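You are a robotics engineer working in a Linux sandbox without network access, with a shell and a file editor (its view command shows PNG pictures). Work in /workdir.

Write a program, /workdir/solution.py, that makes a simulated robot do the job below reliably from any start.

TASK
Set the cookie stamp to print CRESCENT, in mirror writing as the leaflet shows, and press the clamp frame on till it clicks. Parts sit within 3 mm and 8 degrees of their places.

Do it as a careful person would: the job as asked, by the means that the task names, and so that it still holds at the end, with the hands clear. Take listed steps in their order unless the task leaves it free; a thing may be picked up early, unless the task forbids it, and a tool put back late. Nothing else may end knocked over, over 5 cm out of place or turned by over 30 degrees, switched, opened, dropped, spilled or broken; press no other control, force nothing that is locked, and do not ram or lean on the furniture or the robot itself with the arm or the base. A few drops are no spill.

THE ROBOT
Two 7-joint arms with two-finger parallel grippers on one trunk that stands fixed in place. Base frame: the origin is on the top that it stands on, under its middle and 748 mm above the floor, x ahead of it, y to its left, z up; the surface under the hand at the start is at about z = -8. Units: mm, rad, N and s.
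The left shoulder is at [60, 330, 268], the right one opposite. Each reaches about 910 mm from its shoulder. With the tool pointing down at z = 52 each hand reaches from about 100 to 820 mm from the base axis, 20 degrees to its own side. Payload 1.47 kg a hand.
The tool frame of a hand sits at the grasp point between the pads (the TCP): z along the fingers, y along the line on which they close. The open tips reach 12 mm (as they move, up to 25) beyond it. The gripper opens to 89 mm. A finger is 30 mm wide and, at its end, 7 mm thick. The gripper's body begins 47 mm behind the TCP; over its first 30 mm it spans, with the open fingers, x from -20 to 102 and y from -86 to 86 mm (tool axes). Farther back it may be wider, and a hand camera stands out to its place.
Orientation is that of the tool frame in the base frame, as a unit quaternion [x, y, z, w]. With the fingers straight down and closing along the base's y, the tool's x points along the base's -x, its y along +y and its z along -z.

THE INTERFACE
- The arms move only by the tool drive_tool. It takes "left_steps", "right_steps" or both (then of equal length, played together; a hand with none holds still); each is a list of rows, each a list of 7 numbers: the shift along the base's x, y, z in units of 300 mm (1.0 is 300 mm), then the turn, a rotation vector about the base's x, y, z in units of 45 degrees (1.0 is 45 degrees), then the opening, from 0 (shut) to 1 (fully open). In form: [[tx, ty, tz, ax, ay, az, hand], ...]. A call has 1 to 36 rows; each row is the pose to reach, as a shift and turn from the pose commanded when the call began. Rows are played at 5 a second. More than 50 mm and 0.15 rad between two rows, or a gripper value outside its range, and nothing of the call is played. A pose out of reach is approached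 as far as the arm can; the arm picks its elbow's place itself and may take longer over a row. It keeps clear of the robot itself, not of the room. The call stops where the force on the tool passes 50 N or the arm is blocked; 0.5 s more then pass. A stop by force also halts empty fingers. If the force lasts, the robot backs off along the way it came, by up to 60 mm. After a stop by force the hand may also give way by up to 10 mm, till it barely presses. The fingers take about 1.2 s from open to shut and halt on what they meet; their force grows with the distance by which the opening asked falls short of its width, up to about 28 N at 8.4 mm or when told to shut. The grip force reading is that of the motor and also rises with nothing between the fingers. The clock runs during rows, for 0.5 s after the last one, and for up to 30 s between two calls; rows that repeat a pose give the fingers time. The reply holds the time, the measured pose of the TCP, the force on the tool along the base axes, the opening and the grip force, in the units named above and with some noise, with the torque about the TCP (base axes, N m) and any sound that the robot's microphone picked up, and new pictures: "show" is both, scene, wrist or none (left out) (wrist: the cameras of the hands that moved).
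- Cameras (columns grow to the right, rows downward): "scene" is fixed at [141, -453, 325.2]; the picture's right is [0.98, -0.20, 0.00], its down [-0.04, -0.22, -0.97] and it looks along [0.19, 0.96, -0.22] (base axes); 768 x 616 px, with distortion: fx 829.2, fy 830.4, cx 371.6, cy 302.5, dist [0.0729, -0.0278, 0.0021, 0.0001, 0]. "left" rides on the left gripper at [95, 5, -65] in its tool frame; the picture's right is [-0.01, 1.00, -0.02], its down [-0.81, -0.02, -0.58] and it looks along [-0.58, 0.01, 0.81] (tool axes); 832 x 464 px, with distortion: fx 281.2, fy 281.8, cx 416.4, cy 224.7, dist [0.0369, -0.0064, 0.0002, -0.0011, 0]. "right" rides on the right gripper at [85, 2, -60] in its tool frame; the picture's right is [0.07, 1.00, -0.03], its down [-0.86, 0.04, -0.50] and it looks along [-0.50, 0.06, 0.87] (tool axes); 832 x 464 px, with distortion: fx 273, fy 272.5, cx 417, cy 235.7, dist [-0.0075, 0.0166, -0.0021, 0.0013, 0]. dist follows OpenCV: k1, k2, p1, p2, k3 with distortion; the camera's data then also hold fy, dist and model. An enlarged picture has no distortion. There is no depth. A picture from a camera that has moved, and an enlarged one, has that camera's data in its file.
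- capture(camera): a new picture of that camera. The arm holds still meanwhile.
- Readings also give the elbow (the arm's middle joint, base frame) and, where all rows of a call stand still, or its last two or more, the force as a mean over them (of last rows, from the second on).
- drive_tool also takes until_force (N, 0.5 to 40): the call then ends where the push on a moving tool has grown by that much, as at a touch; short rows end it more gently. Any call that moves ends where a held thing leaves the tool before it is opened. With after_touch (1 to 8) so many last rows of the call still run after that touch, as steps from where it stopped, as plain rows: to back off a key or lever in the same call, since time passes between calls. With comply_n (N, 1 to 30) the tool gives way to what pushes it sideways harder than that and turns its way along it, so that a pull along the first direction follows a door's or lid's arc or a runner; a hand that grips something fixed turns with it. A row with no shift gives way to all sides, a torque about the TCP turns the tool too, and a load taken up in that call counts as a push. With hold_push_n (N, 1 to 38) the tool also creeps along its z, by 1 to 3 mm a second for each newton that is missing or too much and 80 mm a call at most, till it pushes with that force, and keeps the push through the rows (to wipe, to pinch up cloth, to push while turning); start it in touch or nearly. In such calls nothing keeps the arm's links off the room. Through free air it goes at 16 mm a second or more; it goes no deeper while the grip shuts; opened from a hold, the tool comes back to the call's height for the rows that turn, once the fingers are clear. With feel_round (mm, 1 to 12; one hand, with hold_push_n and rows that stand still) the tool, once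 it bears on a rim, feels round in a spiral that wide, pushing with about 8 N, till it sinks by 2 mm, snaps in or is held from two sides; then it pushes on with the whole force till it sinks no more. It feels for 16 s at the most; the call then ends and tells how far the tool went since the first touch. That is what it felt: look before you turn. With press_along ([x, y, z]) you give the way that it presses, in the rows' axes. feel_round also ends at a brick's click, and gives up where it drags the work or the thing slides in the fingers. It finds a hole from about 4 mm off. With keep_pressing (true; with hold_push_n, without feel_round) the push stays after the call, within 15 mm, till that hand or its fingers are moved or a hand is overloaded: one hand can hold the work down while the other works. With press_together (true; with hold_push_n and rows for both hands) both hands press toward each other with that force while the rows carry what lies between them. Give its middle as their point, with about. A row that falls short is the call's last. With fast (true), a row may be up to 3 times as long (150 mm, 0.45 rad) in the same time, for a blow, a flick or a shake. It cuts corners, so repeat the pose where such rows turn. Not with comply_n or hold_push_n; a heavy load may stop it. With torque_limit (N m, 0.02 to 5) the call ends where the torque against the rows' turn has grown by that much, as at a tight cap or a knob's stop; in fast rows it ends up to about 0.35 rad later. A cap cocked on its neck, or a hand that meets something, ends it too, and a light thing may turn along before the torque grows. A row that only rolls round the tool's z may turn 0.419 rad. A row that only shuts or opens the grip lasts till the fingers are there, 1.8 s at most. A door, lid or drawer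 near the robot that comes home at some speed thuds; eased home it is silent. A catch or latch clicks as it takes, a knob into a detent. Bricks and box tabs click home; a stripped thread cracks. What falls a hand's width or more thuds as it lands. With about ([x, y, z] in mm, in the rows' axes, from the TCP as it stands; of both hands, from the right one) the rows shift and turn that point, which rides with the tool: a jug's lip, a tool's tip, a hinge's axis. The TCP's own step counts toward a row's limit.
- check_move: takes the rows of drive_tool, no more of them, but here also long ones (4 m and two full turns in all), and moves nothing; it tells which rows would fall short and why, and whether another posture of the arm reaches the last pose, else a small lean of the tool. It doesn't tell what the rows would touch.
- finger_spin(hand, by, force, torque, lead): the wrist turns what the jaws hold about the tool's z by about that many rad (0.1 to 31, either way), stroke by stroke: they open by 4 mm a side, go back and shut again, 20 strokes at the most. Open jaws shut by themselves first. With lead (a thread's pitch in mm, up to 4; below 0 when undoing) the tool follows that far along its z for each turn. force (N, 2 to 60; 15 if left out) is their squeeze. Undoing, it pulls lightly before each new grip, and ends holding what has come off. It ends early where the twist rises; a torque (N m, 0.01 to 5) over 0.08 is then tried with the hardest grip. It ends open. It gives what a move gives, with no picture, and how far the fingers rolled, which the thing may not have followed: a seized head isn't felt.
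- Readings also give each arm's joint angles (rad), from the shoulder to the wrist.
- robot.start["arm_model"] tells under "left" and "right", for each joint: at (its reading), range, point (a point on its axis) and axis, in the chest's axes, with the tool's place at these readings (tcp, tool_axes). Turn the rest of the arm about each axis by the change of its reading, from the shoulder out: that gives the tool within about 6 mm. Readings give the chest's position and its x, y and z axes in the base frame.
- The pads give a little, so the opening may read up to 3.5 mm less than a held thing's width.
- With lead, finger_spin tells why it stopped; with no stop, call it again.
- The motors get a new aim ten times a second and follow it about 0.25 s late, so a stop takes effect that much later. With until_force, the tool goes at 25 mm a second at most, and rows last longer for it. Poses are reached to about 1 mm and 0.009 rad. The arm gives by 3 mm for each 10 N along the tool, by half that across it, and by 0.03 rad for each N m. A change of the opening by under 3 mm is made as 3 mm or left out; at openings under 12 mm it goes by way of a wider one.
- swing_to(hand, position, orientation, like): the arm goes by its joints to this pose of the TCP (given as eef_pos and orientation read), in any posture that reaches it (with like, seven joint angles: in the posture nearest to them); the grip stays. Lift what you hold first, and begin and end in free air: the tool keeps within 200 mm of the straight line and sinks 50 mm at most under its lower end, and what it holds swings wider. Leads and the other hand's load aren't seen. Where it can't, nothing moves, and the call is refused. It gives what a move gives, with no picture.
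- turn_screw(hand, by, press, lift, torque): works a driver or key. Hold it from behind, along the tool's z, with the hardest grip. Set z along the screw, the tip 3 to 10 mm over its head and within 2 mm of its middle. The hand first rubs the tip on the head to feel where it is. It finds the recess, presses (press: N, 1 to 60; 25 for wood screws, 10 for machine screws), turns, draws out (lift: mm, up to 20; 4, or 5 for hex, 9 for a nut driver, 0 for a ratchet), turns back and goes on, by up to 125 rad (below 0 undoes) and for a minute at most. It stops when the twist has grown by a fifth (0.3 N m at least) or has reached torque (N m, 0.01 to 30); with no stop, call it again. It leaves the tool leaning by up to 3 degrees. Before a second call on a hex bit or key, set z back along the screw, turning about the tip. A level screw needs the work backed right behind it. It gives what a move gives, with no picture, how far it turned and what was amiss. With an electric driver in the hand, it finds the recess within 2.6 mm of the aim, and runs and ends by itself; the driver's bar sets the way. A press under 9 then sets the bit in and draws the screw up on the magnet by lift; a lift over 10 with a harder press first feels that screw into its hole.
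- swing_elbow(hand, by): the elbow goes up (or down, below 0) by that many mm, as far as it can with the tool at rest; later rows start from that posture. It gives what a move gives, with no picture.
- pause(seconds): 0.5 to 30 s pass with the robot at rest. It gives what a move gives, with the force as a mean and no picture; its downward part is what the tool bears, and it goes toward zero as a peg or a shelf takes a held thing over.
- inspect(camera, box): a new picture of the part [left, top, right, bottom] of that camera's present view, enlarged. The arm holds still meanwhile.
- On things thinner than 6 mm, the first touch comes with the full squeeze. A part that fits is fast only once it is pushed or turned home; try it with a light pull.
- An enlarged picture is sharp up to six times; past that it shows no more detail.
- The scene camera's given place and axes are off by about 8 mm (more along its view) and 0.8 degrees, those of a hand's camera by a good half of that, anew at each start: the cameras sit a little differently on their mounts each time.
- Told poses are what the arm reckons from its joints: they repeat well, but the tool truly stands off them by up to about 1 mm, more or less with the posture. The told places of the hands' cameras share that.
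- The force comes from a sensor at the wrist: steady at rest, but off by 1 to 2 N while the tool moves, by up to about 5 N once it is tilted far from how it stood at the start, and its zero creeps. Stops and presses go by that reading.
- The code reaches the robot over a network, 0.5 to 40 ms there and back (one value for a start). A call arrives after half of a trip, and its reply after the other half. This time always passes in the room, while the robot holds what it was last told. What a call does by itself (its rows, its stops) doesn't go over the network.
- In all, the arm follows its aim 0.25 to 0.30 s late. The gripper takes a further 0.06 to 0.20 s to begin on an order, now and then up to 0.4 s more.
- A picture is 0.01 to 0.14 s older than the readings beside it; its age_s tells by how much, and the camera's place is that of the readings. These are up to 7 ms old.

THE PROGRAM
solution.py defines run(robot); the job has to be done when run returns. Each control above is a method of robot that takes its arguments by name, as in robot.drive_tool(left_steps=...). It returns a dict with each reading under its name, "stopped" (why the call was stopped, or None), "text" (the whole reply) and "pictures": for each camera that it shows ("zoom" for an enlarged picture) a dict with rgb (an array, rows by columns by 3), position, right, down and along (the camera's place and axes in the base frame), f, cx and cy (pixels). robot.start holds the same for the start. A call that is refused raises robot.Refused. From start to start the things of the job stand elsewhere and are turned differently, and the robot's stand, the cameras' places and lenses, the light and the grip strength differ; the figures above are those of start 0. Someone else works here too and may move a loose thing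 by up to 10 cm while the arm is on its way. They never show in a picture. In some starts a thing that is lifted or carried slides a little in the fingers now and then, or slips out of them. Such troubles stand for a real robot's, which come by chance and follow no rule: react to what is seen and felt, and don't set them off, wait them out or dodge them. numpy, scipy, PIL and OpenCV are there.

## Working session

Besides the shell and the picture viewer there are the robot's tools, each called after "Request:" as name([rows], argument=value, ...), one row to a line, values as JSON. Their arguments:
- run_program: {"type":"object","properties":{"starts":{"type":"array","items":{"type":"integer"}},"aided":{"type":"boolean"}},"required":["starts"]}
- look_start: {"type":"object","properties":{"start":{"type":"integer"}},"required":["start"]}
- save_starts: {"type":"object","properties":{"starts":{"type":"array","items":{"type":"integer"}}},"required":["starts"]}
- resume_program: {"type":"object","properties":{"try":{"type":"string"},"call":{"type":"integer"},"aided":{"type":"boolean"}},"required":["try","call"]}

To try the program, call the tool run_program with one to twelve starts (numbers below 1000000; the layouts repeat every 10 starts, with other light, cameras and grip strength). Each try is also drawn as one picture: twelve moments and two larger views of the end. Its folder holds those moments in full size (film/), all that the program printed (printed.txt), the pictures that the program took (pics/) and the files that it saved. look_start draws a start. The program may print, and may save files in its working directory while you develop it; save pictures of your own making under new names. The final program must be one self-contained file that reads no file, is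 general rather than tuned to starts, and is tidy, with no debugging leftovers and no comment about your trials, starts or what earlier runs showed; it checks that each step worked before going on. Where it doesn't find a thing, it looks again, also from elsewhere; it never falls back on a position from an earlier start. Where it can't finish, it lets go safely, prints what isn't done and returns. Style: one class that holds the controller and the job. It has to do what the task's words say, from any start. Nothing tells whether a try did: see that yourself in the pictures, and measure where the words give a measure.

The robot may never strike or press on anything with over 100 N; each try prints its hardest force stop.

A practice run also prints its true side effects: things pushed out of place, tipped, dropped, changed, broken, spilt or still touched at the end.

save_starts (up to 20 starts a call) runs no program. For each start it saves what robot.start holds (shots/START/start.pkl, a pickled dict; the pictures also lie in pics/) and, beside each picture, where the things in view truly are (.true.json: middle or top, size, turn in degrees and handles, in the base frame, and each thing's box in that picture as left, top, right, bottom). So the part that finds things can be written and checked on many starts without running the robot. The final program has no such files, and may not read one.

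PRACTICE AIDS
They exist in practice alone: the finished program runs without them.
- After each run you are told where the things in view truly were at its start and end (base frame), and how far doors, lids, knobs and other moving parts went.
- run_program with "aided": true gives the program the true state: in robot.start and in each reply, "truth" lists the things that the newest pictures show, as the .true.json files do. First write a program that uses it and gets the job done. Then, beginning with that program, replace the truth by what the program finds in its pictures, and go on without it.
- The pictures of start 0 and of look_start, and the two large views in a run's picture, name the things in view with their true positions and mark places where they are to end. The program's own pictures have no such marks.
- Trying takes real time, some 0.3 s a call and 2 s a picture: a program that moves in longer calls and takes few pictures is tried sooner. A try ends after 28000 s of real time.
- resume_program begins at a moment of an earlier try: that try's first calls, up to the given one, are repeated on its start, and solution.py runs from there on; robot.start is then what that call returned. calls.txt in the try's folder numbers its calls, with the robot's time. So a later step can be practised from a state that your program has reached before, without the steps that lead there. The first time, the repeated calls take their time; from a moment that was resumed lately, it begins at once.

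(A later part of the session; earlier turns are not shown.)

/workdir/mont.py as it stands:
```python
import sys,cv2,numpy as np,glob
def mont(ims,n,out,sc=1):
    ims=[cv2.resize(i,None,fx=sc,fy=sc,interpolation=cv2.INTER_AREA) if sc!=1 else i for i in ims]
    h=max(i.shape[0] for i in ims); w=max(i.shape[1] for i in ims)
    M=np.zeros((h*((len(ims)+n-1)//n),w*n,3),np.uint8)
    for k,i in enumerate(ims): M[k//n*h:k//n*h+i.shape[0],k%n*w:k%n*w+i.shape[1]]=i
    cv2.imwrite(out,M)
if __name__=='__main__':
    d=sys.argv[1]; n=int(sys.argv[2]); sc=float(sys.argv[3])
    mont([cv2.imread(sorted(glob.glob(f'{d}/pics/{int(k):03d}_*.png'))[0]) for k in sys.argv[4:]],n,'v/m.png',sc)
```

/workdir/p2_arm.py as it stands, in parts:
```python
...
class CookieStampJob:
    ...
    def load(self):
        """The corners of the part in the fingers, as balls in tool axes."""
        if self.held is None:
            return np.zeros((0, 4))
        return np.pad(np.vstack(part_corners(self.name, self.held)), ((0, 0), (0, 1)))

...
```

```bash
cd /workdir && cat p3_job.py
```

```text
    # ------------------------------------------------------------ finding things

    def survey(self):
        """Parks the right hand, then finds the stamp and the room's bounds."""
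        aside = (np.array(RIGHT_HAND_PARKED) - self.reading["right_eef_pos"]) / 300
        self.robot.drive_tool(right_steps=[[*(aside * k / 14).tolist(), 0, 0, 0, 1] for k in range(1, 15)])
        lookout = hand_down((380, min(330, self.tool[1, 3] - 30), 300), np.pi - 0.1, 0.52)
        level = STAMP_OVER_TABLE - 9
        for shift in ((0, 0, 0), (-30, -70, -30), (20, -140, 10), (-20, 50, 20)):
            self.move(pose(shift) @ lookout)
            view = self.look_at(pose(np.add(shift, (250, 330, 30))), (130, 230))
            stamp, share = find_stamp(view, level)
            if share > 0.6:
                break
        else:
            raise RuntimeError("the stamp wasn't found")
        self.stamp = pose(on_level(view, pixels(view, stamp[:3, 3]), level), Z * heading(stamp))
        wide = self.look()
        self.bounds = find_bounds(wide, np.r_[self.stamp[:2, 3], self.table])
        self.calibrate(view, stamp)
        wide["camera"] = wide["told"] @ self.correction
        self.bounds = find_bounds(wide, np.r_[self.stamp[:2, 3], self.table])
        self.tray = find_tray(wide, self.table)
        self.note_frame(wide)
        print("tray", self.tray and (self.tray[0][:3, 3], self.tray[1])) #DBG

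    def calibrate(self, first_view, first_fit):
        """Views the stamp from several sides to find its pose and size and how the camera truly sits."""
        self.grip(50)
        shape = stamp_shape()
        views, fits = [first_view], [first_fit]
        for x, z, yaw, lean in ((-15, 95, 2, 0), (-40, 70, 2, 0), (-25, 95, 0, 0), (-20, 70, 0, 0), (0, 120, 1, 0.3)):
            if self.travel(rigid(self.stamp) @ hand_down((x, 0, z), yaw * np.pi / 2, lean), flipped=True):
                view = self.look_at(self.stamp, (100, 35))
                stamp, share = find_stamp(view, self.stamp[2, 3])
                print("  stamp view", round(share, 2)) #DBG
                if share > 0.6:
                    views.append(view)
                    fits.append(stamp)
        if len(views) < 4:
            raise RuntimeError("the stamp wasn't seen from enough sides")
        traces = [trace(view, shape, stamp, 1.0) for view, stamp in zip(views, fits)]

        def unpack(values):
            return pose(values[:3], values[3:6]), pose(values[6:9], Z * values[9], values[10])

        def errors(values):
            correction, stamp = unpack(values)
            misses = np.concatenate([misfit(v["told"] @ correction, stamp, t) for v, t in zip(views, traces)])
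            return np.r_[softened(misses / 0.3), values[:3] / 3, values[3:6] / 0.007]

        values = least_squares(errors, np.r_[np.zeros(6), self.stamp[:3, 3], heading(self.stamp), 1], x_scale="jac").x
        self.correction, self.stamp = unpack(values)
        self.size = values[10]
        print("cal", values[:3], values[3:6] * 1000, "stamp", values[6:9], np.degrees(values[9]).round(1), self.size.round(3), np.median(np.abs(errors(values))).round(2)) #DBG

    def in_room(self, where):
        """Whether something seen at this pose is a real thing, not a picture on the leaflet."""
        return all((where[:3, 3] - point) @ normal > 0 for point, normal in self.bounds)

    def floor_at(self, where):
        """The height of the tray's floor or of the table, whichever is under a pose."""
        inside = self.tray is None or (np.abs(apply(np.linalg.inv(self.tray[0]), where[:3, 3])[:2]) < self.tray[1]).all()
        return self.table + inside * TRAY_FLOOR * self.size

    def note_frame(self, view):
        """Updates the loose frame's pose from a picture, if it shows there."""
        found = [frame for frame in find_frames(view, self.table, self.size) if frame[1] > 0.5 and self.in_room(frame[0])]
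        if found:
            self.parts = [part for part in self.parts if part[0] != FRAME] + [(FRAME, max(found, key=lambda f: f[1])[0])]
            print("    sees frame", self.parts[-1][1][:3, 3], [round(float(s), 2) for _, s in found]) #DBG

    def note_blocks(self, view):
        """Updates the poses of the loose blocks that show in a picture."""
        found = []
        for letter, where in find_blocks(view, self.table + TRAY_FLOOR * self.size, self.size):
            top = apply(where, Z * STROKE_HEIGHT)
            x, y, _ = apply(np.linalg.inv(self.stamp), on_level(view, pixels(view, top), self.skyline))
            if self.in_room(where) and not (abs(y) < 10 and pocket_x(self.done - 0.5) < x < STAMP_HALF[0]):
                true_top = on_level(view, pixels(view, top), self.floor_at(where) + STROKE_HEIGHT * self.size)
                found.append((letter, pose(true_top - top) @ where))
        self.parts = found + [old for old in self.parts if all(distance(old[1], new[1]) > 11 for new in found)]
        print("    sees", [(l, *w[:2, 3].round().tolist()) for l, w in found]) #DBG

    def note_parts(self, view):
        self.note_blocks(view)
        self.note_frame(view)

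    def candidates(self):
        """The poses of the loose parts of the kind that is due."""
        return [where for name, where in self.parts if name == self.name]

    def look_down_on(self, spot, flipped=None):
        """Brings the camera over a spot, given in the stamp's axes, if the arm can."""
        above = rigid(self.stamp) @ pose((*spot, 120))
        return any(self.travel(above @ pose(turn=Z * yaw) @ hand_down(-80 * X, 0, 0.3), flipped)
                   for yaw in (np.pi / 2, np.pi, 0))

    def seek(self):
        """Looks over the table, from one place after another, till the part that is due has been seen."""
        here = apply(np.linalg.inv(rigid(self.stamp)), self.tool[:3, 3])[:2]
        for spot in [here] * bool(self.setbacks) + LOOKOUTS:
            if not self.candidates() and self.look_down_on(spot):
                wide = self.look()
                self.note_parts(wide)
                below = pose((*wide["camera"][:2, 3], self.table + STROKE_HEIGHT), Z * heading(wide["camera"]))
                for along in (-170, 170, 0):
                    self.note_parts(self.look_at(below @ pose(X * along), (110, 75)))
        if not self.candidates():
            raise RuntimeError("it wasn't found")

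    # ------------------------------------------------------------ planning

    def seat(self, index, stamp=None):
        """The pose that the part of this step has to end in."""
        place = np.zeros(3) if STEPS[index] == FRAME else (pocket_x(index), 0, -POCKET_DEPTH)
        return (self.stamp if stamp is None else stamp) @ pose(place)

    def seated(self):
        return [(name, self.seat(index)) for index, name in enumerate(STEPS[:self.done])]

    def gap(self, tool, opening, moved):
        """The least gap between the hand and the things round it, but for the part at the pose moved."""
        balls = np.vstack([hand_balls(opening), np.pad(np.vstack(finger_points(opening)), ((0, 0), (0, 1)))])
        middles = apply(tool, balls[:, :3])
        boxes = [(where, *extent) for name, where in self.parts + self.seated() for extent in part_boxes(name)
                 if distance(where, moved) > 6 and distance(where, tool) < 150]
        boxes += [(self.stamp, STAMP_HALF, -STAMP_OVER_TABLE, 0), (self.stamp, HOLDER_HALF, -STAMP_OVER_TABLE, HOLDER_TOP)]
        gaps = [middles[:, 2] - self.table] + [(middles - point) @ normal - 5 for point, normal in self.bounds]
        for where, half, low, high in boxes:
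            local = apply(np.linalg.inv(where), middles) - Z * (low + high) / 2
            gaps.append(np.linalg.norm(np.maximum(np.abs(local) - (*half, (high - low) / 2), 0), axis=1) * self.size)
        return (np.array(gaps) - balls[:, 3]).min()

    def grasps(self):
        """Ways to hold the part that is due, as (cost, tool pose in the part's axes, width).

        The pads are wider than a block, so they are shifted off the letter that was set before.
        """
        if self.name == FRAME:
            width = 2 * STAMP_HALF[1] * self.size
            for quarter, shift in product((2, 0), (0, 15, -15, 30, -30)):
                yield abs(shift) / 10, hand_down((shift, 0, 2.5 + tip_reach(width)), quarter * np.pi / 2), width
            return
        aside = PAD_HALF + 2.4 - (POCKET_PITCH - BODY_HALF[0]) * self.size
        for quarter, depth, lean, shift in product(range(4), (13.5, 10.5, 8), (0, 0.2, -0.2, 0.4, -0.4), (0, aside, -aside)):
            width = 2 * BODY_HALF[1 - quarter % 2] * self.size
            tips = hand_down(Z * (BLOCK_HEIGHT - depth) * self.size, quarter * np.pi / 2, lean)
            cost = (0.5, 1, 0, 1)[quarter] + 0.07 * (13.5 - depth) ** 2 + 6 * abs(lean)
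            yield cost, tips @ pose((shift, 0, -tip_reach(width))), width

    def route(self, start, end, moved):
        """The best way to carry the part that is due from one pose to another; it now stands at moved."""
        best, limit = Carry(np.inf), np.inf
        for cost, grasp, width in sorted(self.grasps(), key=lambda grasp: grasp[0]):
            if cost > limit:
                break
            pick, place = rigid(start) @ grasp, rigid(end) @ grasp
            if any(self.gap(tool, width + play, moved) < 1.5 for tool in (place, pick) for play in (4, 0)):
                continue
            opening = next(width + play for play in (9, 6, 4) if self.gap(pick, width + play, moved) >= 1.5 + (play > 4))
            picks, pick_costs = self.postures(pick, opening + 4, self.joints)
            _, families = np.unique(np.round(picks[:, 4] / 2), return_index=True)
            for posture, pick_cost in zip(picks[families], pick_costs[families]):
                places, place_costs = self.postures(place, opening + 4, posture)
                if len(places):
                    flips = abs(places[0, 4] - posture[4]) > 1.5
                    total = cost + 0.2 * pick_cost + 0.6 * place_costs[0] + 3 * flips
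                    if total < best.cost:
                        best, limit = Carry(total, start, end, grasp, width, opening, posture), total - 1.5
        return best

    def free_spots(self, moved):
        """Poses along the tray's middle where a block may be stood, the roomiest first."""
        if self.tray is None or self.name == FRAME:
            return []
        others = [where for _, where in self.parts if distance(where, moved) > 6]
        places = [apply(self.tray[0], (x, 0, TRAY_FLOOR * self.size)) for x in np.linspace(-0.85, 0.85, 19) * self.tray[1][0]]
        spots = [pose(place, Z * heading(self.stamp), self.size) for place in places]
        rooms = [min([50] + [distance(spot, other) for other in others]) for spot in spots]
        order = np.argsort([0.05 * distance(spot, moved) + 0.1 * distance(spot, self.seat(0)) - room for spot, room in zip(spots, rooms)])
        return [spots[i] @ pose(turn=Z * turn) for i in order[:5] if rooms[i] > 26 for turn in (0, np.pi)]

    def plan(self):
        """The next carry of the part that is due: to its seat or, for a better grasp, to a free spot first."""
        seat, starts = self.seat(self.done), self.candidates()
        if self.name in SYMMETRIC:
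            starts += [where @ pose(turn=Z * np.pi) for where in starts]
        if self.name == FRAME:
            starts = [where for where in starts if where[:3, 0] @ seat[:3, 0] >= 0]
        best = min((self.route(start, seat, start) for start in starts), key=lambda carry: carry.cost)
        for start in starts:
            for spot in self.free_spots(start):
                if best.cost > AWKWARD and (first := self.route(start, spot, start)).cost < best.cost:
                    cost = max(first.cost, self.route(spot, seat, start).cost + 1.2)
                    best = first._replace(cost=cost) if cost < best.cost else best
        if best.start is None:
            raise RuntimeError("the hand can't get at it")
        return best

    # ------------------------------------------------------------ handling

    def hover(self, tool, like):
        """Brings the tool over a pose, in a posture near the given one, by a detour if need be."""
        for spot in LOOKOUTS:
            if self.travel(tool, like=like):
                return
            self.look_down_on(spot, flipped=self.joints[5] < 0)
        raise RuntimeError("the arm found no clear way")

    def forget(self, where):
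        self.parts = [part for part in self.parts if distance(part[1], where) > 6]

    def take(self, carry):
        """Picks the part up, after a close look at whether it and its neighbours are still as planned."""
        self.carry, shape = carry, part_shape(self.name)
        self.grip(carry.opening)
        self.hover(rigid(carry.start) @ carry.grasp, carry.posture)
        view = self.look_at_part(carry.start, 35)
        self.forget(carry.start)
        self.note_parts(view)
        seen = [where for where in self.candidates() if matches(self.name, where, carry.start, 12, 0.3)]
        if not seen:
            raise RuntimeError("it is no longer where it was seen")
        guess = seen[0] @ pose(turn=Z * np.pi * (seen[0][:3, 0] @ carry.start[:3, 0] < 0))
        view = without(view, view["fingers"])
        where, share = fit([view], shape, guess, (3, 3, 0.05, 0.002, 0.002, 0.1), (2, 1, 0.6))
        print("  seen", change_to(carry.start, where), round(share, 2)) #DBG
        goal = rigid(where) @ carry.grasp
        if self.gap(goal, carry.opening, where) < 0.7:
            self.forget(where)
            self.parts.append((self.name, where))
            raise RuntimeError("there is no room for the fingers")
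        self.move(pose(Z * 22) @ goal, step=10)
        self.move(goal, step=3, until_force=6)
        close = self.look_at_part(where, 6)
        print("  before", where[:3, 3]) #DBG
        where, share = fit([view, without(close, close["fingers"])], shape, where, (2, 2, 0.5, 0.002, 0.002, 0.05), (1, 0.6, 0.5))
        print("  close ", where[:3, 3], round(share, 2)) #DBG
        self.grip(0)
        self.forget(where)
        if abs(self.reading["left_width"] - carry.width) > 2:
            raise RuntimeError("the fingers didn't get it square")
        self.held = np.linalg.inv(carry.grasp) @ pose(scale=self.size)
        self.held[[0, 2], 3] = (np.linalg.inv(self.tool) @ where)[[0, 2], 3]

    def bring(self, end):
        """Carries the held part over a pose and notes how far it has slid in the fingers."""
        self.hover(end @ np.linalg.inv(self.held), self.joints)
        where = self.tool @ self.held
        view = self.look_at_part(where, 10)
        if self.reading["left_width"] < self.carry.width - 4:
            raise RuntimeError("it slipped out of the fingers")
        if self.name == FRAME:
            fits = [fit([without(view, view["fingers"])], frame_shape(), pose(-Z * slide) @ where,
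                        (2, 1, 3, 0.002, 0.1, 0.02), (2.5, 1.5, 0.8, 0.5)) for slide in (0, 4, 8)]
            where = max(fits, key=lambda f: f[1])[0]
            print("  in hand", change_to(self.held, np.linalg.inv(self.tool) @ where) * (1, 1, 1, 1e3, 1e3, 1e3), [f[1].round(2) for f in fits]) #DBG
        else:
            slides = np.arange(-2, 12, 0.2)
            scores = support(view, glyph(self.name), [pose(-Z * slide) @ where for slide in slides], 0.5)
            slide = slides[np.argmax(scores - 0.01 * slides)]
            where = pose(-Z * slide * (slide > 1)) @ where
            print("  SLIDE" if slide > 1 else "  slide", slide.round(1), scores.max().round(2), scores[10].round(2)) #DBG
        self.held = np.linalg.inv(self.tool) @ where

    def lower(self, end, free):
        """Lowers the held part to a pose, feeling its way for the last free mm. Tells how far above it is."""
        goal = end @ np.linalg.inv(self.held)
        self.move(pose(Z * (self.tool - goal)[2, 3]) @ goal, step=5)
        self.move(pose(Z * free) @ goal, step=4, until_force=8)
        self.drive(pose(-Z * 2.5) @ goal, step=1, until_force=5)
        print("  LOWER", change_to(goal, self.tool) * (1, 1, 1, 1e3, 1e3, 1e3)) #DBG
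        return (self.tool @ self.held - end)[2, 3]

    def press(self, force, **options):
        """Pushes down with this force. Tells whether something was heard to snap."""
        self.drive(self.aim, hold_push_n=force, press_along=[0, 0, -1], **options)
        self.aim = self.tool
        return "snap" in str(self.reading.get("heard"))

    def let_go(self):
        """Opens the fingers as far as there is room, and rises."""
        if self.held is not None:
            where = self.tool @ self.held
            self.held = None
            self.grip(self.carry.width + next((play for play in (9, 6) if self.gap(self.tool, self.carry.width + play, where) > 1), 4))
        elif self.opening == 0:
            self.grip(self.carry.opening)
        self.rise()

    def put_down(self, spot):
        self.bring(spot)
        self.lower(spot, 5)
        self.let_go()
        self.parts.append((self.name, spot))

    # ------------------------------------------------------------ the job

    def set_letter(self):
        """Puts the held block into its pocket."""
        seat = self.seat(self.done)
        self.bring(seat)
        view = self.look_at(seat, (40, 25))
        hidden = [body for name, where in [(self.name, self.tool @ self.held)] + self.seated() for body in part_corners(name, where, 0.7)]
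        stamp, share = fit([without(view, [*view["fingers"], *hidden])], stamp_shape(self.done), self.stamp, (1, 1, 0.02, 0.0005, 0.0005, 0.005), (1.5, 0.8, 0.5))
        print("  stamp", change_to(self.stamp, stamp) * (1, 1, 1, 1e3, 1e3, 1e3), round(share, 2)) #DBG
        seat = self.seat(self.done, stamp)
        if self.lower(seat, POCKET_DEPTH + 3) > 0.5:
            self.press(8, rest=3, feel_round=3)
            print("  FEEL", change_to(seat, self.tool @ self.held) * (1, 1, 1, 1e3, 1e3, 1e3)) #DBG
        if (self.tool @ self.held - seat)[2, 3] > 2.5:
            raise RuntimeError("it didn't go into its pocket")
        self.let_go()
        found = find_blocks(self.look_at_part(seat, 15), seat[2, 3], self.size)
        print("  check", [(l, change_to(seat, w)[[0, 1, 5]]) for l, w in found if distance(w, seat) < 8]) #DBG
        if not any(letter == self.name and matches(letter, where, seat, 3, 0.25) for letter, where in found):
            raise RuntimeError("it doesn't show in its pocket")

    def set_frame(self):
        """Lowers the held frame over the letters and presses it till it clicks."""
        self.bring(self.stamp)
        if self.lower(self.stamp, 23) > 5:
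            self.press(8, rest=3, feel_round=3)
            print("  FEEL", change_to(self.stamp, self.tool @ self.held) * (1, 1, 1, 1e3, 1e3, 1e3)) #DBG
        if (self.tool @ self.held - self.stamp)[2, 3] > 5:
            raise RuntimeError("it didn't go over the letters")
        clicked = self.press(38, rest=10)
        print("  PRESS", clicked, change_to(self.stamp, self.tool @ self.held) * (1, 1, 1, 1e3, 1e3, 1e3)) #DBG
        self.let_go()
        self.move(pose(Z * 50) @ self.aim)
        view = self.look_at_part(self.stamp, 10)
        where, share = fit([without(view, view["fingers"])], frame_shape(), self.stamp, (2, 2, 3, 0.01, 0.03, 0.02), (2.5, 1.5, 0.8, 0.5))
        print("  END", clicked, change_to(self.stamp, where) * (1, 1, 1, 1e3, 1e3, 1e3), round(share, 2)) #DBG

    def try_step(self):
        self.seek()
        carry = self.plan()
        print("PART", self.name, carry.start[:3, 3], "to", carry.end[:3, 3], "cost %.1f" % carry.cost, "grasp", carry.grasp[:3, 3], heading(carry.grasp).round(2), round(carry.opening, 1), carry.posture) #DBG
        self.take(carry)
        if distance(carry.end, self.seat(self.done)) > 1:
            self.put_down(carry.end)
            return
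        if self.name == FRAME:
            self.set_frame()
        else:
            self.set_letter()
        self.done, self.setbacks = self.done + 1, 0

    def free_hand(self):
        """Puts back what the hand still holds, and rises."""
        self.drive(self.aim, rest=2)
        if self.held is not None and self.reading["left_width"] > self.carry.width - 4:
            self.put_down(self.carry.start)
        else:
            self.let_go()

    def work(self):
        self.survey()
        setbacks = 0
        while self.done < len(STEPS) and setbacks < 6:
            try:
                self.try_step()
            except RuntimeError as trouble:
                print("SETBACK", self.name, trouble)
                self.look() #DBG
                setbacks += 1 + 5 * ("wasn't found" in str(trouble))
                self.setbacks += 1
                self.free_hand()
        print("RESULT", self.done, "setbacks", setbacks, "t", self.reading["t"])


AWKWARD = 4.5
LOOKOUTS = [(50, 100), (190, 100), (-90, 100), (200, -50), (30, -50), (320, 0), (50, 190)]
RIGHT_HAND_PARKED = (360, -330, 400)


def run(robot):
    CookieStampJob(robot).work()
```

```bash
cd /workdir && cat build.py p9_dbg.py judge.py tr.sh show.py ed.py; ls runs/014_start203; cut -c1-220 runs/014_start203/trace.txt | sed -n 1,140p
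```

```text
import sys,re
parts=['p1_vision.py','p2_arm.py']+[a for a in sys.argv[1:] if a.endswith('.py')]
s=''.join(open(p).read() for p in parts)
if 'final' in sys.argv: s=''.join(l for l in s.splitlines(True) if '#DBG' not in l)
else: s+=open('p9_dbg.py').read()
open('solution.py','w').write(s); compile(s,'solution.py','exec')


import pickle, sys, traceback
np.set_printoptions(suppress=True, precision=2, linewidth=220)
LOG = []
def _note(self, what, goal):
    r = self.reading
    extra = {k: v for k, v in r.items() if not k.startswith(("left_", "right_", "chest", "left joints", "stopped")) and k not in ("t", "text", "pictures", "truth", "stopped")}
    print("   ", r["t"], what, self.tool[:3, 3], "err", change_to(goal, self.tool)[:3].round(1), "F", r["left_wrist_force"], "w", r["left_width"], (r["stopped"] or "").split("; the commanded")[0], extra or "")
def _keep(self, picture):
    f = sys._getframe(2)
    while f.f_code.co_name in ("look", "look_at", "look_at_part"): f = f.f_back
    LOG.append(dict(tag=f.f_code.co_name, pic={k: v for k, v in picture.items() if k != "rgb"}, tool=self.tool, correction=self.correction, stamp=self.stamp,
                    size=self.size, filled=self.done, held=self.held, parts=self.parts, bounds=self.bounds, tray=self.tray, width=self.reading["left_width"], joints=self.joints, truth=self.reading.get("truth"), t=self.reading["t"],
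                    loc={k: v for k, v in f.f_locals.items() if isinstance(v, (str, int, float)) or (isinstance(v, np.ndarray) and v.size <= 16)}))
    print("    pic", len(LOG) - 1, f.f_code.co_name)
CookieStampJob.note, CookieStampJob.keep = _note, _keep
_run = run
def run(robot):
    import contextlib
    with open("trace.txt", "w") as out, contextlib.redirect_stdout(out):
        try: _run(robot)
        except Exception: traceback.print_exc(file=out); raise
        finally: pickle.dump(LOG, open("log.pkl", "wb"))
    print(open("trace.txt").read().splitlines()[-1][:200])
import sys,glob,pickle,numpy as np
# judge a run from the last truth seen of each thing
for d in sorted(glob.glob('runs/'+sys.argv[1]+'*')):
    t=open(d+'/trace.txt').read()
    print(d[5:],'feel',t.count('FEEL'),'slides',t.count('SLIDE'),'parts',t.count('\nPART'),'refused',t.count('  refused'),'|',*[l[8:70]+';' for l in t.splitlines() if l.startswith('SETBACK')],t.splitlines()[-1][:90])
#!/bin/bash
# usage: tr.sh RUN [pattern]
for d in runs/$1*; do echo "== $d"; grep -E "${2:-^PART|SETBACK|SLIDE|PRESS|END|Error|refused|RESULT}" $d/trace.txt | cut -c1-${3:-150}; done
import sys,glob,cv2,numpy as np
from mont import mont
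d=glob.glob('runs/'+sys.argv[1]+'*')[0]; fs=sorted(glob.glob(d+'/pics/*_zoom.png'),key=lambda f:int(f.split('/')[-1].split('_')[0]))
mont([(255*(cv2.imread(fs[int(k)])/255.)**.7).astype(np.uint8) for k in sys.argv[4:]],int(sys.argv[2]),'v/m.png',float(sys.argv[3]))
import re
def sub(path,old,new,count=1):
    s=open(path).read()
    assert s.count(old)>=1,('missing',old[:60])
    assert count==0 or s.count(old)==count,('multiple',s.count(old),old[:60])
    open(path,'w').write(s.replace(old,new))
def setdef(path,name,new):
    """replace a function or method"""
    s=open(path).read()
    m=re.search(r'^( *)def '+name+r'\(',s,re.M); assert m,name
    ind=len(m.group(1))
    e=re.search(r'^ {0,%d}[^ \n]'%ind,s[s.index('\n',m.end()):],re.M)
    end=s.index('\n',m.end())+e.start() if e else len(s)
    tail=s[end:]
    gap='' if not new.strip() else ('\n\n' if tail.startswith(' ') else '\n\n\n' if tail else '\n')
    open(path,'w').write(s[:m.start()]+new.strip('\n')+gap+tail)
calls.txt
film
film.png
log.pkl
pics
printed.txt
solution.py
trace.txt
    5.7 drive [380.5 329.8 300.1] err [ 0.5 -0.2  0.1] F [-0.2, 0.2, 0.3] w 88.8  
    pic 0 survey
    pic 1 survey
line (np.float32(0.38197982), array([239.17, 632.9 ,  -9.  ]), array([-0.1 ,  0.99,  0.  ]))
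line (np.float32(0.10122761), array([474.52, 402.4 ,  -9.  ]), array([0.99, 0.12, 0.  ]))
    10.4 drive [380.3 330.3 300. ] err [0.3 0.3 0. ] F [-0.2, 0.2, 0.3] w 50.0  
    12.8 swing [-0.72 -0.29  0.52  2.42 -0.69  1.11  1.66] off 0.04 [395.6 530.1 236.4] err [-0.6  0.1  0.2] F [-0.3, -0.2, -0.2] w 50.0  
    15.0 swing [-0.93 -0.4   0.59  2.72 -1.38  0.43  0.32] off 0.04 [428.  531.9 187. ] err [ 0.5  0.  -0.1] F [-0.1, -0.5, -0.3] w 50.0  
    17.2 swing [-1.14 -0.41  0.71  2.75 -2.08 -0.22 -0.97] off 0.02 [396.9 420.3 120. ] err [-0.  -0.3  0.3] F [-0.2, -0.4, -0.4] w 50.0  
    19.3 swing [-1.35 -0.35  0.87  2.58 -2.78 -0.82 -2.23] off 0.08 [264.2 391.1 128.9] err [-0.2 -0.6 -0.1] F [-0.1, -0.1, 0.4] w 50.0  
    pic 2 calibrate
  stamp view 0.9
    21.9 swing [-1.73 -0.36  1.1   2.6  -2.67 -0.76 -2.46] off 0.01 [261.3 416.5 104. ] err [-0.4 -0.1  0. ] F [0.2, 0.1, -0.1] w 50.0  
    pic 3 calibrate
  stamp view 0.89
    27.7 swing [-1.43 -0.35  0.89  2.58 -2.77 -0.83  0.85] off 0.01 [263.4 401.9 129.3] err [0.  0.2 0.3] F [-0.3, -0.3, 0.0] w 50.0  
    pic 4 calibrate
  stamp view 0.94
    30.1 swing [-1.62 -0.38  1.08  2.62 -2.65 -0.77  0.74] off 0.01 [264.2 397.  104.1] err [0.3 0.3 0.1] F [0.3, -0.1, 0.0] w 50.0  
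    pic 5 calibrate
  stamp view 0.91
    34.0 swing [-0.79 -0.61  0.25  2.77 -2.73 -0.73  2.41] off 0.05 [266.1 377.1 154.1] err [0.  0.3 0.1] F [0.0, -0.1, -0.1] w 50.0  
    pic 6 calibrate
  stamp view 0.92
cal [-4.11 -0.47  7.95] [-2.14 -7.94 -0.08] stamp [265.99 369.01  33.12] -83.9 1.008 0.38
line (np.float32(0.38180888), array([239.7 , 619.13, -10.24]), array([-0.1 ,  0.99,  0.  ]))
line (np.float32(0.098604664), array([471.45, 394.23, -10.24]), array([0.99, 0.12, 0.  ]))
    sees frame [247.38 163.33  -9.38] [0.55, 0.55]
tray (array([389.13, 356.2 , -10.24]), array([238.56,  30.8 ]))
    37.4 swing [-0.69 -0.6   0.48  2.72 -2.67 -0.71  2.68] off 0.04 [290.8 321.3 152.8] err [-0.4 -0.1 -0.3] F [-0.1, -0.2, 0.2] w 50.0  
    pic 7 seek
    sees []
    sees frame [246.57 164.58  -9.89] [0.84, 0.84]
    pic 8 seek
    sees [('R', 354.0, 547.0), ('C', 356.0, 463.0), ('C', 391.0, 413.0), ('A', 386.0, 379.0), ('E', 378.0, 499.0)]
    pic 9 seek
    sees [('N', 408.0, 165.0), ('S', 400.0, 229.0), ('T', 423.0, 205.0)]
    pic 10 seek
    sees [('S', 400.0, 230.0), ('C', 391.0, 413.0), ('C', 356.0, 463.0), ('A', 386.0, 379.0)]
PART C [391.23 413.28  -6.1 ] to [272.52 307.6   26.56] cost 2.0 grasp [ 6.51 -0.   35.67] 3.14 23.5 [ 0.62  0.4  -1.04  2.16 -2.67 -0.83 -2.29]
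    44.8 drive [291.2 321.3 153.2] err [ 0.  -0.1  0.1] F [0.1, 0.0, 0.3] w 23.9  
    47.0 swing [-0.39 -0.36  0.12  2.58 -2.65 -0.75  1.42] off 0.02 [325.9 299.9 174.1] err [ 0.1  0.1 -0.6] F [0.2, 0.0, -0.1] w 23.9  
    49.1 swing [-0.06 -0.11 -0.26  2.44 -2.66 -0.78  0.19] off 0.15 [351.9 311.5 156.4] err [ 0.  -0.1 -0.2] F [-0.1, -0.2, 0.0] w 23.9  
    51.2 swing [ 0.27  0.14 -0.64  2.3  -2.67 -0.8  -1.05] off 0.04 [369.9 348.8 116.7] err [-0.  -0.3 -0.3] F [0.2, 0.0, 0.1] w 23.9  
    53.3 swing [ 0.61  0.4  -1.03  2.15 -2.68 -0.83 -2.28] off 0.03 [390.9 407.1 101.4] err [-0.3  0.3  0.6] F [0.1, -0.1, 0.1] w 23.9  
    pic 11 take
    sees [('A', 386.0, 379.0), ('C', 392.0, 413.0), ('C', 357.0, 462.0)]
  seen [ 0.56  0.37  0.   -0.    0.   -0.03] 0.89
    56.0 drive [391.5 407.5  51.4] err [-0.2  0.4 -0.2] F [-0.5, -0.3, 0.3] w 23.9  
    58.2 drive [391.7 407.5  29.4] err [-0.   0.4 -0.2] F [0.2, -0.1, 0.0] w 23.9  
    pic 12 take
  before [391.79 413.65  -6.1 ]
  close  [391.9  413.34  -6.78] 0.6
    60.4 drive [391.7 407.4  29.6] err [-0.   0.3  0. ] F [0.2, 0.0, 0.1] w 14.4  
    61.9 drive [391.4 407.5 100.9] err [-0.3  0.4  0.1] F [0.2, -0.4, -0.1] w 14.4  
    63.1 swing [ 0.89  0.39 -1.22  2.27 -2.69 -0.81 -2.21] off 0.07 [361.6 379.8  98.5] err [-0.2  0.2  0.4] F [0.2, -0.2, 0.3] w 14.4  
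    64.2 swing [ 1.23  0.4  -1.49  2.39 -2.66 -0.8  -2.15] off 0.05 [332.7 354.1  99.4] err [-0.1  0.1  0.1] F [0.3, -1.0, 0.1] w 14.4  
    65.3 swing [ 1.56  0.41 -1.75  2.51 -2.63 -0.79 -2.09] off 0.01 [303.6 328.3 100.9] err [-0.2 -0.2 -0. ] F [0.4, 0.0, 0.1] w 14.4  
    66.4 swing [ 1.9   0.42 -2.02  2.63 -2.59 -0.78 -2.04] off 0.02 [273.  301.5 100.8] err [-0.2 -0.2  0. ] F [0.4, -0.2, 0.2] w 14.4  
    pic 13 bring
  slide 0.2 0.81 0.79
    pic 14 set_letter
  stamp [-0.16  0.04 -0.    0.01  0.02 -0.37] 0.87
    69.3 drive [273.4 301.5 100.8] err [ 0.  -0.2  0. ] F [0.3, -0.2, 0.2] w 14.4  
    71.4 drive [273.7 301.4  71.9] err [ 0.3 -0.3 -0.5] F [0.4, -0.4, 0.1] w 14.4  
    73.5 drive [273.5 301.6  67.8] err [ 0.1 -0.1  7.4] F [0.1, -0.4, 0.2] w 14.4 stopped in row 8 (left hand): the force on the tool changed by as much as was asked 
  LOWER [ 0.13 -0.13  4.86 -2.84 -0.16 -0.85]
    81.5 drive [271.4 302.6  62.8] err [-2.1  1.  -5. ] F [1.7, 0.0, 0.5] w 14.4 stopped in row 4 (left hand): it sank and bears again, or is held from two sides {'the left tool went since the first touch': [-2.1, 1.3, 0
  FEEL [ -1.08   0.72  -0.18  -4.47 -22.91  -9.36]
    82.4 drive [271.4 302.6  62.7] err [ 0.   0.  -0.1] F [0.2, 0.2, 0.3] w 23.7  
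    83.6 drive [271.1 302.1 100.9] err [-0.3 -0.5 -0.2] F [-0.2, -0.4, 0.1] w 23.7  
    pic 15 set_letter
  check [('C', array([-1.22,  0.75, -0.11]))]
PART R [353.73 547.29  -6.1 ] to [396.93 311.82  -6.1 ] cost 3.1 grasp [ 6.51  0.   35.67] 0.0 23.5 [ 0.19 -0.2  -0.82  2.59 -0.23  0.69 -1.67]
    86.2 drive [271.  302.  100.7] err [-0.4 -0.6 -0.4] F [-0.1, -0.3, 0.0] w 23.7  
    88.0 swing [ 1.65 -0.06 -1.32  2.57 -2.14 -0.68 -2.56] off 0.07 [268.1  58.8 145. ] err [ 0.1 -0.3 -0.1] F [0.0, 0.4, 0.3] w 23.7  
    89.2 swing [ 1.28 -0.37 -0.82  2.52 -1.63 -0.42 -2.7 ] off 0.03 [363.8 -18.  316.6] err [-0.1 -0.7  0.3] F [0.5, 0.2, 0.5] w 23.7  
    90.7 swing [ 0.78 -0.38 -0.69  2.54 -0.97  0.06 -2.35] off 0.01 [549.6 224.4 296.4] err [-0.1  0.5 -0.3] F [0.0, -0.3, -0.1] w 23.7  
    92.3 swing [ 0.19 -0.2  -0.82  2.59 -0.22  0.69 -1.67] off 0.02 [355.3 541.9 100.2] err [-0.7  0.7 -0.6] F [0.0, 0.3, 0.3] w 23.7  
    pic 16 take
    sees [('R', 356.0, 547.0)]
  seen [ 2.07 -0.54  0.01  0.   -0.   -0.04] 0.82
    95.0 drive [358.5 540.6  51.6] err [0.9 0.1 0. ] F [0.3, -0.2, 0.2] w 23.7  
    97.1 drive [357.7 540.9  29.4] err [ 0.1  0.4 -0.2] F [0.3, 0.0, 0.1] w 23.7  
    pic 17 take
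  before [355.79 546.75  -6.09]
  close  [355.12 547.87  -8.04] 0.67
    99.6 drive [357.5 540.7  29.3] err [-0.1  0.2 -0.3] F [0.3, 0.0, 0.3] w 14.4  
    101.1 drive [357.4 540.7 101.6] err [-0.2  0.2  0.8] F [0.1, 0.1, 0.0] w 14.4  
    102.6 swing [ 0.38 -0.23 -0.31  2.68 -0.11  0.68 -1.31] off 0.01 [397.1 303.2 100.9] err [-0.6 -1.1  0.1] F [0.2, 0.2, 0.2] w 14.4  
    pic 18 bring
  SLIDE 1.4 0.99 -0.27
    104.4 drive [398.4 304.8 100.6] err [-0.  -0.2 -0.4] F [0.3, 0.1, 0.3] w 14.4  
    108.2 drive [399.4 305.3  43.2] err [1.  0.3 5.5] F [0.0, -0.2, 1.5] w 14.4 stopped in row 16 (left hand): the force on the tool changed by as much as was asked 
SETBACK R stopped in row 16 (left hand): the force on the tool changed by as much as was asked; the commanded pose now lies on the row's line, as far along as the tool got
    pic 19 work
    110.4 drive [398.6 304.5  43.1] err [-0.8 -0.8 -0.1] F [-0.3, -0.2, 0.7] w 14.4  
    111.8 drive [398.5 304.8 101. ] err [-0.9 -0.5  0. ] F [0.1, 0.0, -0.3] w 14.4  
    113.2 swing [-0.03 -0.16 -0.6   2.59 -0.14  0.69 -1.73] off 0.01 [356.4 541.9 101.1] err [-0.4  0.8  0.2] F [0.4, -0.4, 0.2] w 14.4  
    pic 20 bring
  slide 0.4 0.69 0.6
    115.0 drive [357.9 540.5 101. ] err [ 0.4 -0.2 -0.1] F [0.2, 0.0, 0.3] w 14.4  
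    118.8 drive [357.1 540.6  37.1] err [-0.4 -0.1 -0.6] F [0.2, -0.1, 0.3] w 14.4  
    121.2 drive [358.  541.2  31.3] err [0.5 0.5 1.1] F [-0.3, -0.2, 0.4] w 14.4 stopped in row 8 (left hand): the force on the tool changed by as much as was asked 
  LOWER [ 0.49  0.55 -1.44 -4.42  0.66  3.56]
    122.8 drive [357.4 540.6  31.2] err [-0.6 -0.6 -0.1] F [-0.2, 0.2, 0.2] w 23.7  
    124.3 drive [357.3 540.7 101.4] err [-0.7 -0.5  0.5] F [-0.1, 0.2, 0.1] w 23.7  
PART R [353.73 547.29  -6.1 ] to [396.93 311.82  -6.1 ] cost 3.9 grasp [ 0.    0.   35.67] 0.0 23.5 [-0.06 -0.15 -0.58  2.59 -0.13  0.69 -1.76]
    126.0 drive [357.3 540.6 101. ] err [-0.7 -0.6  0.1] F [-0.1, 0.1, 0.1] w 23.7  
    126.9 swing [-0.06 -0.16 -0.59  2.59 -0.14  0.69 -1.76] off 0.01 [354.  547.6 100.9] err [0.3 0.3 0.1] F [0.1, -0.3, -0.2] w 23.7  
    pic 21 take
    sees [('R', 355.0, 546.0)]
  seen [ 1.65 -0.89  0.    0.   -0.    0.01] 0.82
    129.6 drive [355.3 546.3  52.1] err [ 0.  -0.1  0.5] F [0.1, 0.5, 0.4] w 23.7  
    131.7 drive [354.7 546.6  29.2] err [-0.6  0.2 -0.4] F [-0.2, -0.1, 0.1] w 23.7  
    pic 22 take
  before [355.37 546.4   -6.1 ]
  close  [354.68 546.73  -7.26] 0.61
    134.2 drive [355.  546.7  29.5] err [-0.3  0.3 -0.1] F [-0.2, 0.1, 0.1] w 14.8  
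    135.7 drive [355.6 546.3 101. ] err [ 0.3 -0.1  0.2] F [0.1, 0.1, -0.3] w 14.8  
    137.8 swing [ 0.2  -0.23 -0.15  2.69 -0.05  0.68 -1.37] off 0.01 [397.1 313.1 100.9] err [0.1 1.5 0.1] F [-0.3, 0.3, -0.1] w 14.8  
    pic 23 bring
  slide -0.2 0.99 0.98
    140.4 drive [397.1 311.8 100.7] err [ 0.1  0.2 -0.2] F [-0.1, 0.2, -0.1] w 14.8  
    144.3 drive [397.  311.3  46.3] err [ 0.  -0.3 10.6] F [-0.2, 0.3, 1.1] w 14.8 stopped in row 17 (left hand): the force on the tool changed by as much as was asked 
SETBACK R stopped in row 17 (left hand): the force on the tool changed by as much as was asked; the commanded pose now lies on the row's line, as far along as the tool got
    pic 24 work
    146.5 drive [397.2 311.2  46.4] err [ 0.2 -0.1  0.1] F [-0.2, 0.3, 0.8] w 14.8  
    147.8 drive [396.6 311.7 100.8] err [-0.4  0.4 -0. ] F [0.0, 0.1, -0.1] w 14.8  
    149.1 swing [-0.18 -0.15 -0.47  2.59 -0.1   0.68 -1.78] off 0.07 [353.1 547.8 100.5] err [-0.7  0.7 -0.3] F [0.0, 0.1, 0.4] w 14.8  
    pic 25 bring
  slide 0.4 0.99 0.85
    150.9 drive [354.7 546.6 100.4] err [-0.  -0.1  0.2] F [0.1, 0.0, -0.1] w 14.8  
    154.8 drive [354.6 546.2  35.4] err [-0.1 -0.5  0. ] F [0.3, -0.1, 0.6] w 14.8  
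    157.0 drive [355.  547.1  29.4] err [0.3 0.4 1.5] F [-0.8, -0.4, 3.8] w 14.8  
  LOWER [ 0.3   0.42 -0.96 -1.8  -6.06 -0.87]
    157.9 drive [354.8 546.7  27.9] err [0.1 0.  0. ] F [0.1, 0.1, 0.1] w 23.7  
    159.5 drive [354.9 546.2 101. ] err [ 0.2 -0.5  0.1] F [0.0, 0.2, -0.3] w 23.7  
PART R [353.73 547.29  -6.1 ] to [396.93 311.82  -6.1 ] cost 3.4 grasp [ 0.    0.   35.67] 0.0 23.5 [-0.1  -0.15 -0.54  2.59 -0.12  0.68 -1.77]
    161.1 drive [354.8 546.5 101. ] err [ 0.1 -0.2  0.1] F [0.1, 0.2, 0.0] w 23.7  
```

```bash
cd /workdir && python3 show.py 014_start203 2 0.9 7 8 9 10 18 19 && python3 - <<'E'
import pickle,numpy as np
L=pickle.load(open('runs/014_start203/log.pkl','rb'))
for t in L[7]['truth']: print({k:t[k] for k in t if k in('name','middle','top','turn')})
E
```

```text
{'name': 'letter c block'}
{'name': 'letter r block'}
{'name': 'letter e block'}
{'name': 'letter s block'}
{'name': 'letter c block'}
{'name': 'letter e block'}
{'name': 'letter n block'}
{'name': 'letter t block'}
{'name': 'clamp frame'}
{'name': 'stamp block'}
{'name': 'letter a block'}
{'name': 'letter l block'}
{'name': 'letter tray'}
{'name': 'leaflet'}
{'name': 'hand wheel'}
{'name': 'press barrel'}
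```

View /workdir/v/m.png

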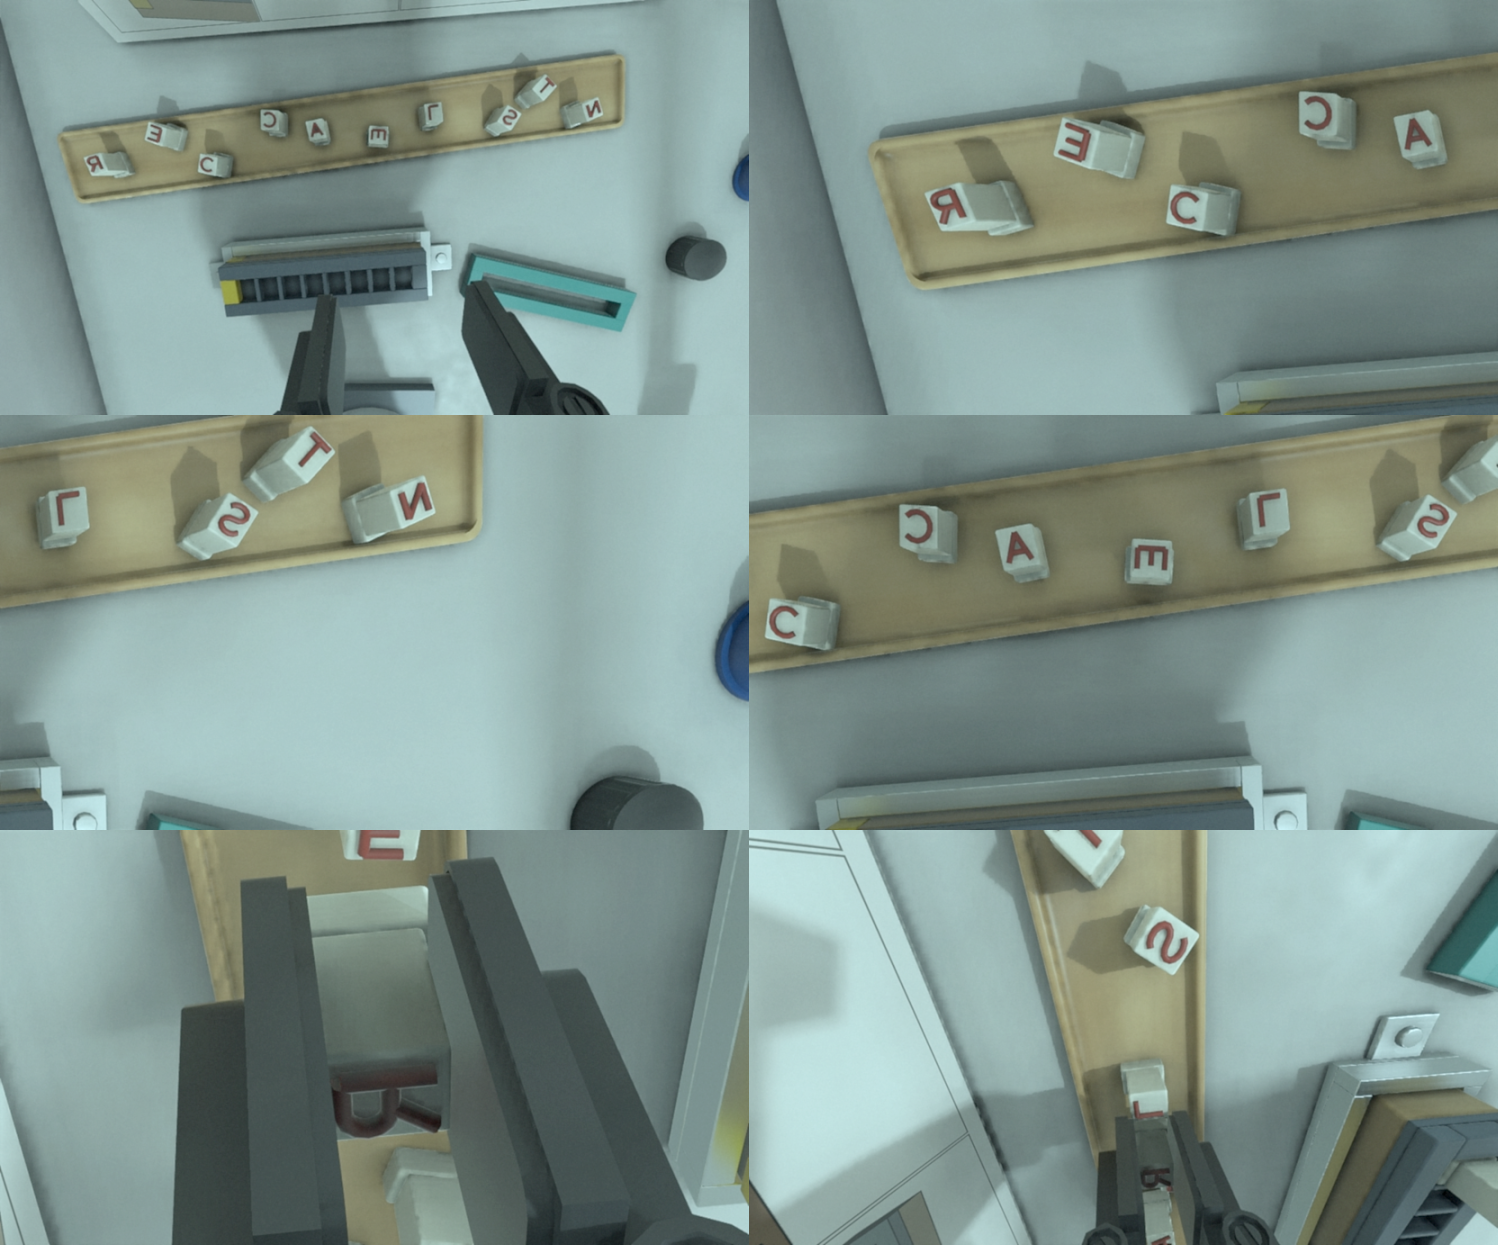

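```bash
cd /workdir && cat dev.py && cat > t30.py <<'E'
import numpy as np, solution as M, dev
V=dev.load('014_start203',M,[7,8,9,10])
for v in (V.values() if isinstance(V,dict) else V):
    print(type(v))
E
python3 t30.py
```

```text
import json,glob,cv2,numpy as np,pickle
from mont import mont
np.set_printoptions(suppress=True,precision=2,linewidth=200)
def loadpic(path):
    p=json.load(open(path[:-4]+'.json'))
    p={k:(np.array(v) if isinstance(v,list) else v) for k,v in p.items()}
    p['rgb']=cv2.imread(path)[...,::-1].copy(); return p
def project(p,P):
    d=np.asarray(P,float)-p['position']; z=d@p['along']; x=d@p['right']/z; y=d@p['down']/z
    if 'dist' in p:
        k1,k2,p1,p2,k3=p['dist']; r=x*x+y*y; g=1+k1*r+k2*r*r
        x,y=x*g+2*p1*x*y+p2*(r+2*x*x),y*g+p1*(r+2*y*y)+2*p2*x*y
    return np.stack([p['cx']+p['f']*x,p['cy']+p.get('fy',p['f'])*y],-1)
def rect(p,x0,x1,y0,y1,z,res):
    X,Y=np.meshgrid(np.arange(x0,x1,res),np.arange(y0,y1,res),indexing='ij')
    uv=project(p,np.stack([X,Y,X*0+z],-1)).astype(np.float32)
    return cv2.remap(p['rgb'],uv[...,0],uv[...,1],cv2.INTER_CUBIC)
def onplane(p,uv,pt,n):
    d=p['along']+p['right']*(uv[0]-p['cx'])/p['f']+p['down']*(uv[1]-p['cy'])/p['f']
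    return p['position']+d*((np.array(pt)-p['position'])@n)/(d@n)
from scipy.spatial.transform import Rotation as Rot
from scipy.optimize import least_squares
def truth(s):
    d={}
    fs=glob.glob(f'shots/{s%10}/pics/*.true.json')+glob.glob(f'shots/{s%10+10}/pics/*.true.json')
    ts=[t for f in fs for t in json.load(open(f))['things']]
    for f in glob.glob(f'runs/00[67]_start{s%10}/log.pkl'):
        ts+=[t for _,r in pickle.load(open(f,'rb')) for t in r['truth']]
    if s%10==4: ts+=[dict(name='stamp block',centre=[225,417,13],size=[147,38,35],yaw=-79,foot_top_z=[-5,30]),dict(name='letter tray',centre=[310,386,-5],size=[456,57,9],yaw=-80,foot_top_z=[-9,0]),dict(name='letter l block',centre=[321,321,7],size=[12,17,24],yaw=100,foot_top_z=[-5,19])]
    out=[]
    for t in ts:
        if not any(o['name']==t['name'] and np.linalg.norm(np.subtract(o['centre'],t['centre']))<5 for o in out): out.append(t)
    return out
def corr(p,x):
    A=np.c_[p['right'],p['down'],p['along']]; B=A@Rot.from_rotvec(x[3:6]/1000).as_matrix()
    return dict(p,position=p['position']+A@x[:3],right=B[:,0],down=B[:,1],along=B[:,2])
TR=pickle.load(open('TR.pkl','rb')); CAL=pickle.load(open('CAL.pkl','rb'))
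def patch(p,c,yaw,w,h,res):
    a=np.radians(yaw); u=np.array([np.cos(a),np.sin(a),0]); v=np.array([-np.sin(a),np.cos(a),0])
    X,Y=np.meshgrid(np.arange(-w/2,w/2,res),-np.arange(-h/2,h/2,res))
    uv=project(p,np.array(c)+X[...,None]*u+Y[...,None]*v).astype(np.float32)
    return cv2.remap(p['rgb'],uv[...,0],uv[...,1],cv2.INTER_CUBIC)
def mkview(M,p,grey,cal=np.zeros(6)):
    T=np.eye(4); T[:3]=np.c_[p['right'],p['down'],p['along'],p['position']]
    rgb=p['rgb']
    if 'dist' in p:
        K=np.array([[p['f'],0,p['cx']],[0,p['fy'],p['cy']],[0,0,1]]); K2=K.copy(); K2[1,1]=p['f']
        rgb=cv2.undistort(rgb,K,p['dist'],None,K2)
    return dict(told=T,camera=T@M.pose(cal[:3],cal[3:]),f=p['f'],centre=np.array([p['cx'],p['cy']]),maps=M.colour_maps(rgb),rgb=rgb)
def overlay(M,v,shape,where,reach=1,g=.7):
    im=(255*(v['rgb'][...,::-1]/255.)**g).astype(np.uint8).copy()
    t=M.trace(v,shape,where,reach); e=M.misfit(v['camera'],where,t)
    for uv,x in zip(M.pixels(v,M.apply(where,t[0])),e):
        cv2.circle(im,tuple((uv*16).astype(int).tolist()),16,(0,255,0) if abs(x)<.25 else (255,0,255),-1,cv2.LINE_AA,4)
    return im
def load(run,M,which=None):
    d=glob.glob(f'runs/{run}')[0]; L=pickle.load(open(d+'/log.pkl','rb')); fs=sorted(glob.glob(d+'/pics/*_zoom.png'),key=lambda f:int(f.split('/')[-1].split('_')[0]))
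    out=[]
    for i,(e,f) in enumerate(zip(L,fs)):
        if which is not None and i not in which and e['tag'] not in which: continue
        p={k:(np.array(v) if isinstance(v,list) else v) for k,v in e['pic'].items()}; p['rgb']=cv2.imread(f)[...,::-1].copy()
        v=mkview(M,p,None); v['camera']=v['told']@e['correction']; v.update(e=e,i=i,file=f); out.append(v)
    return out
def tpose(M,t,z=1,k=1): return M.pose([*t['centre'][:2],t['foot_top_z'][z]],M.Z*np.radians(t['yaw']),k)
<class 'dict'>
<class 'dict'>
<class 'dict'>
<class 'dict'>
```

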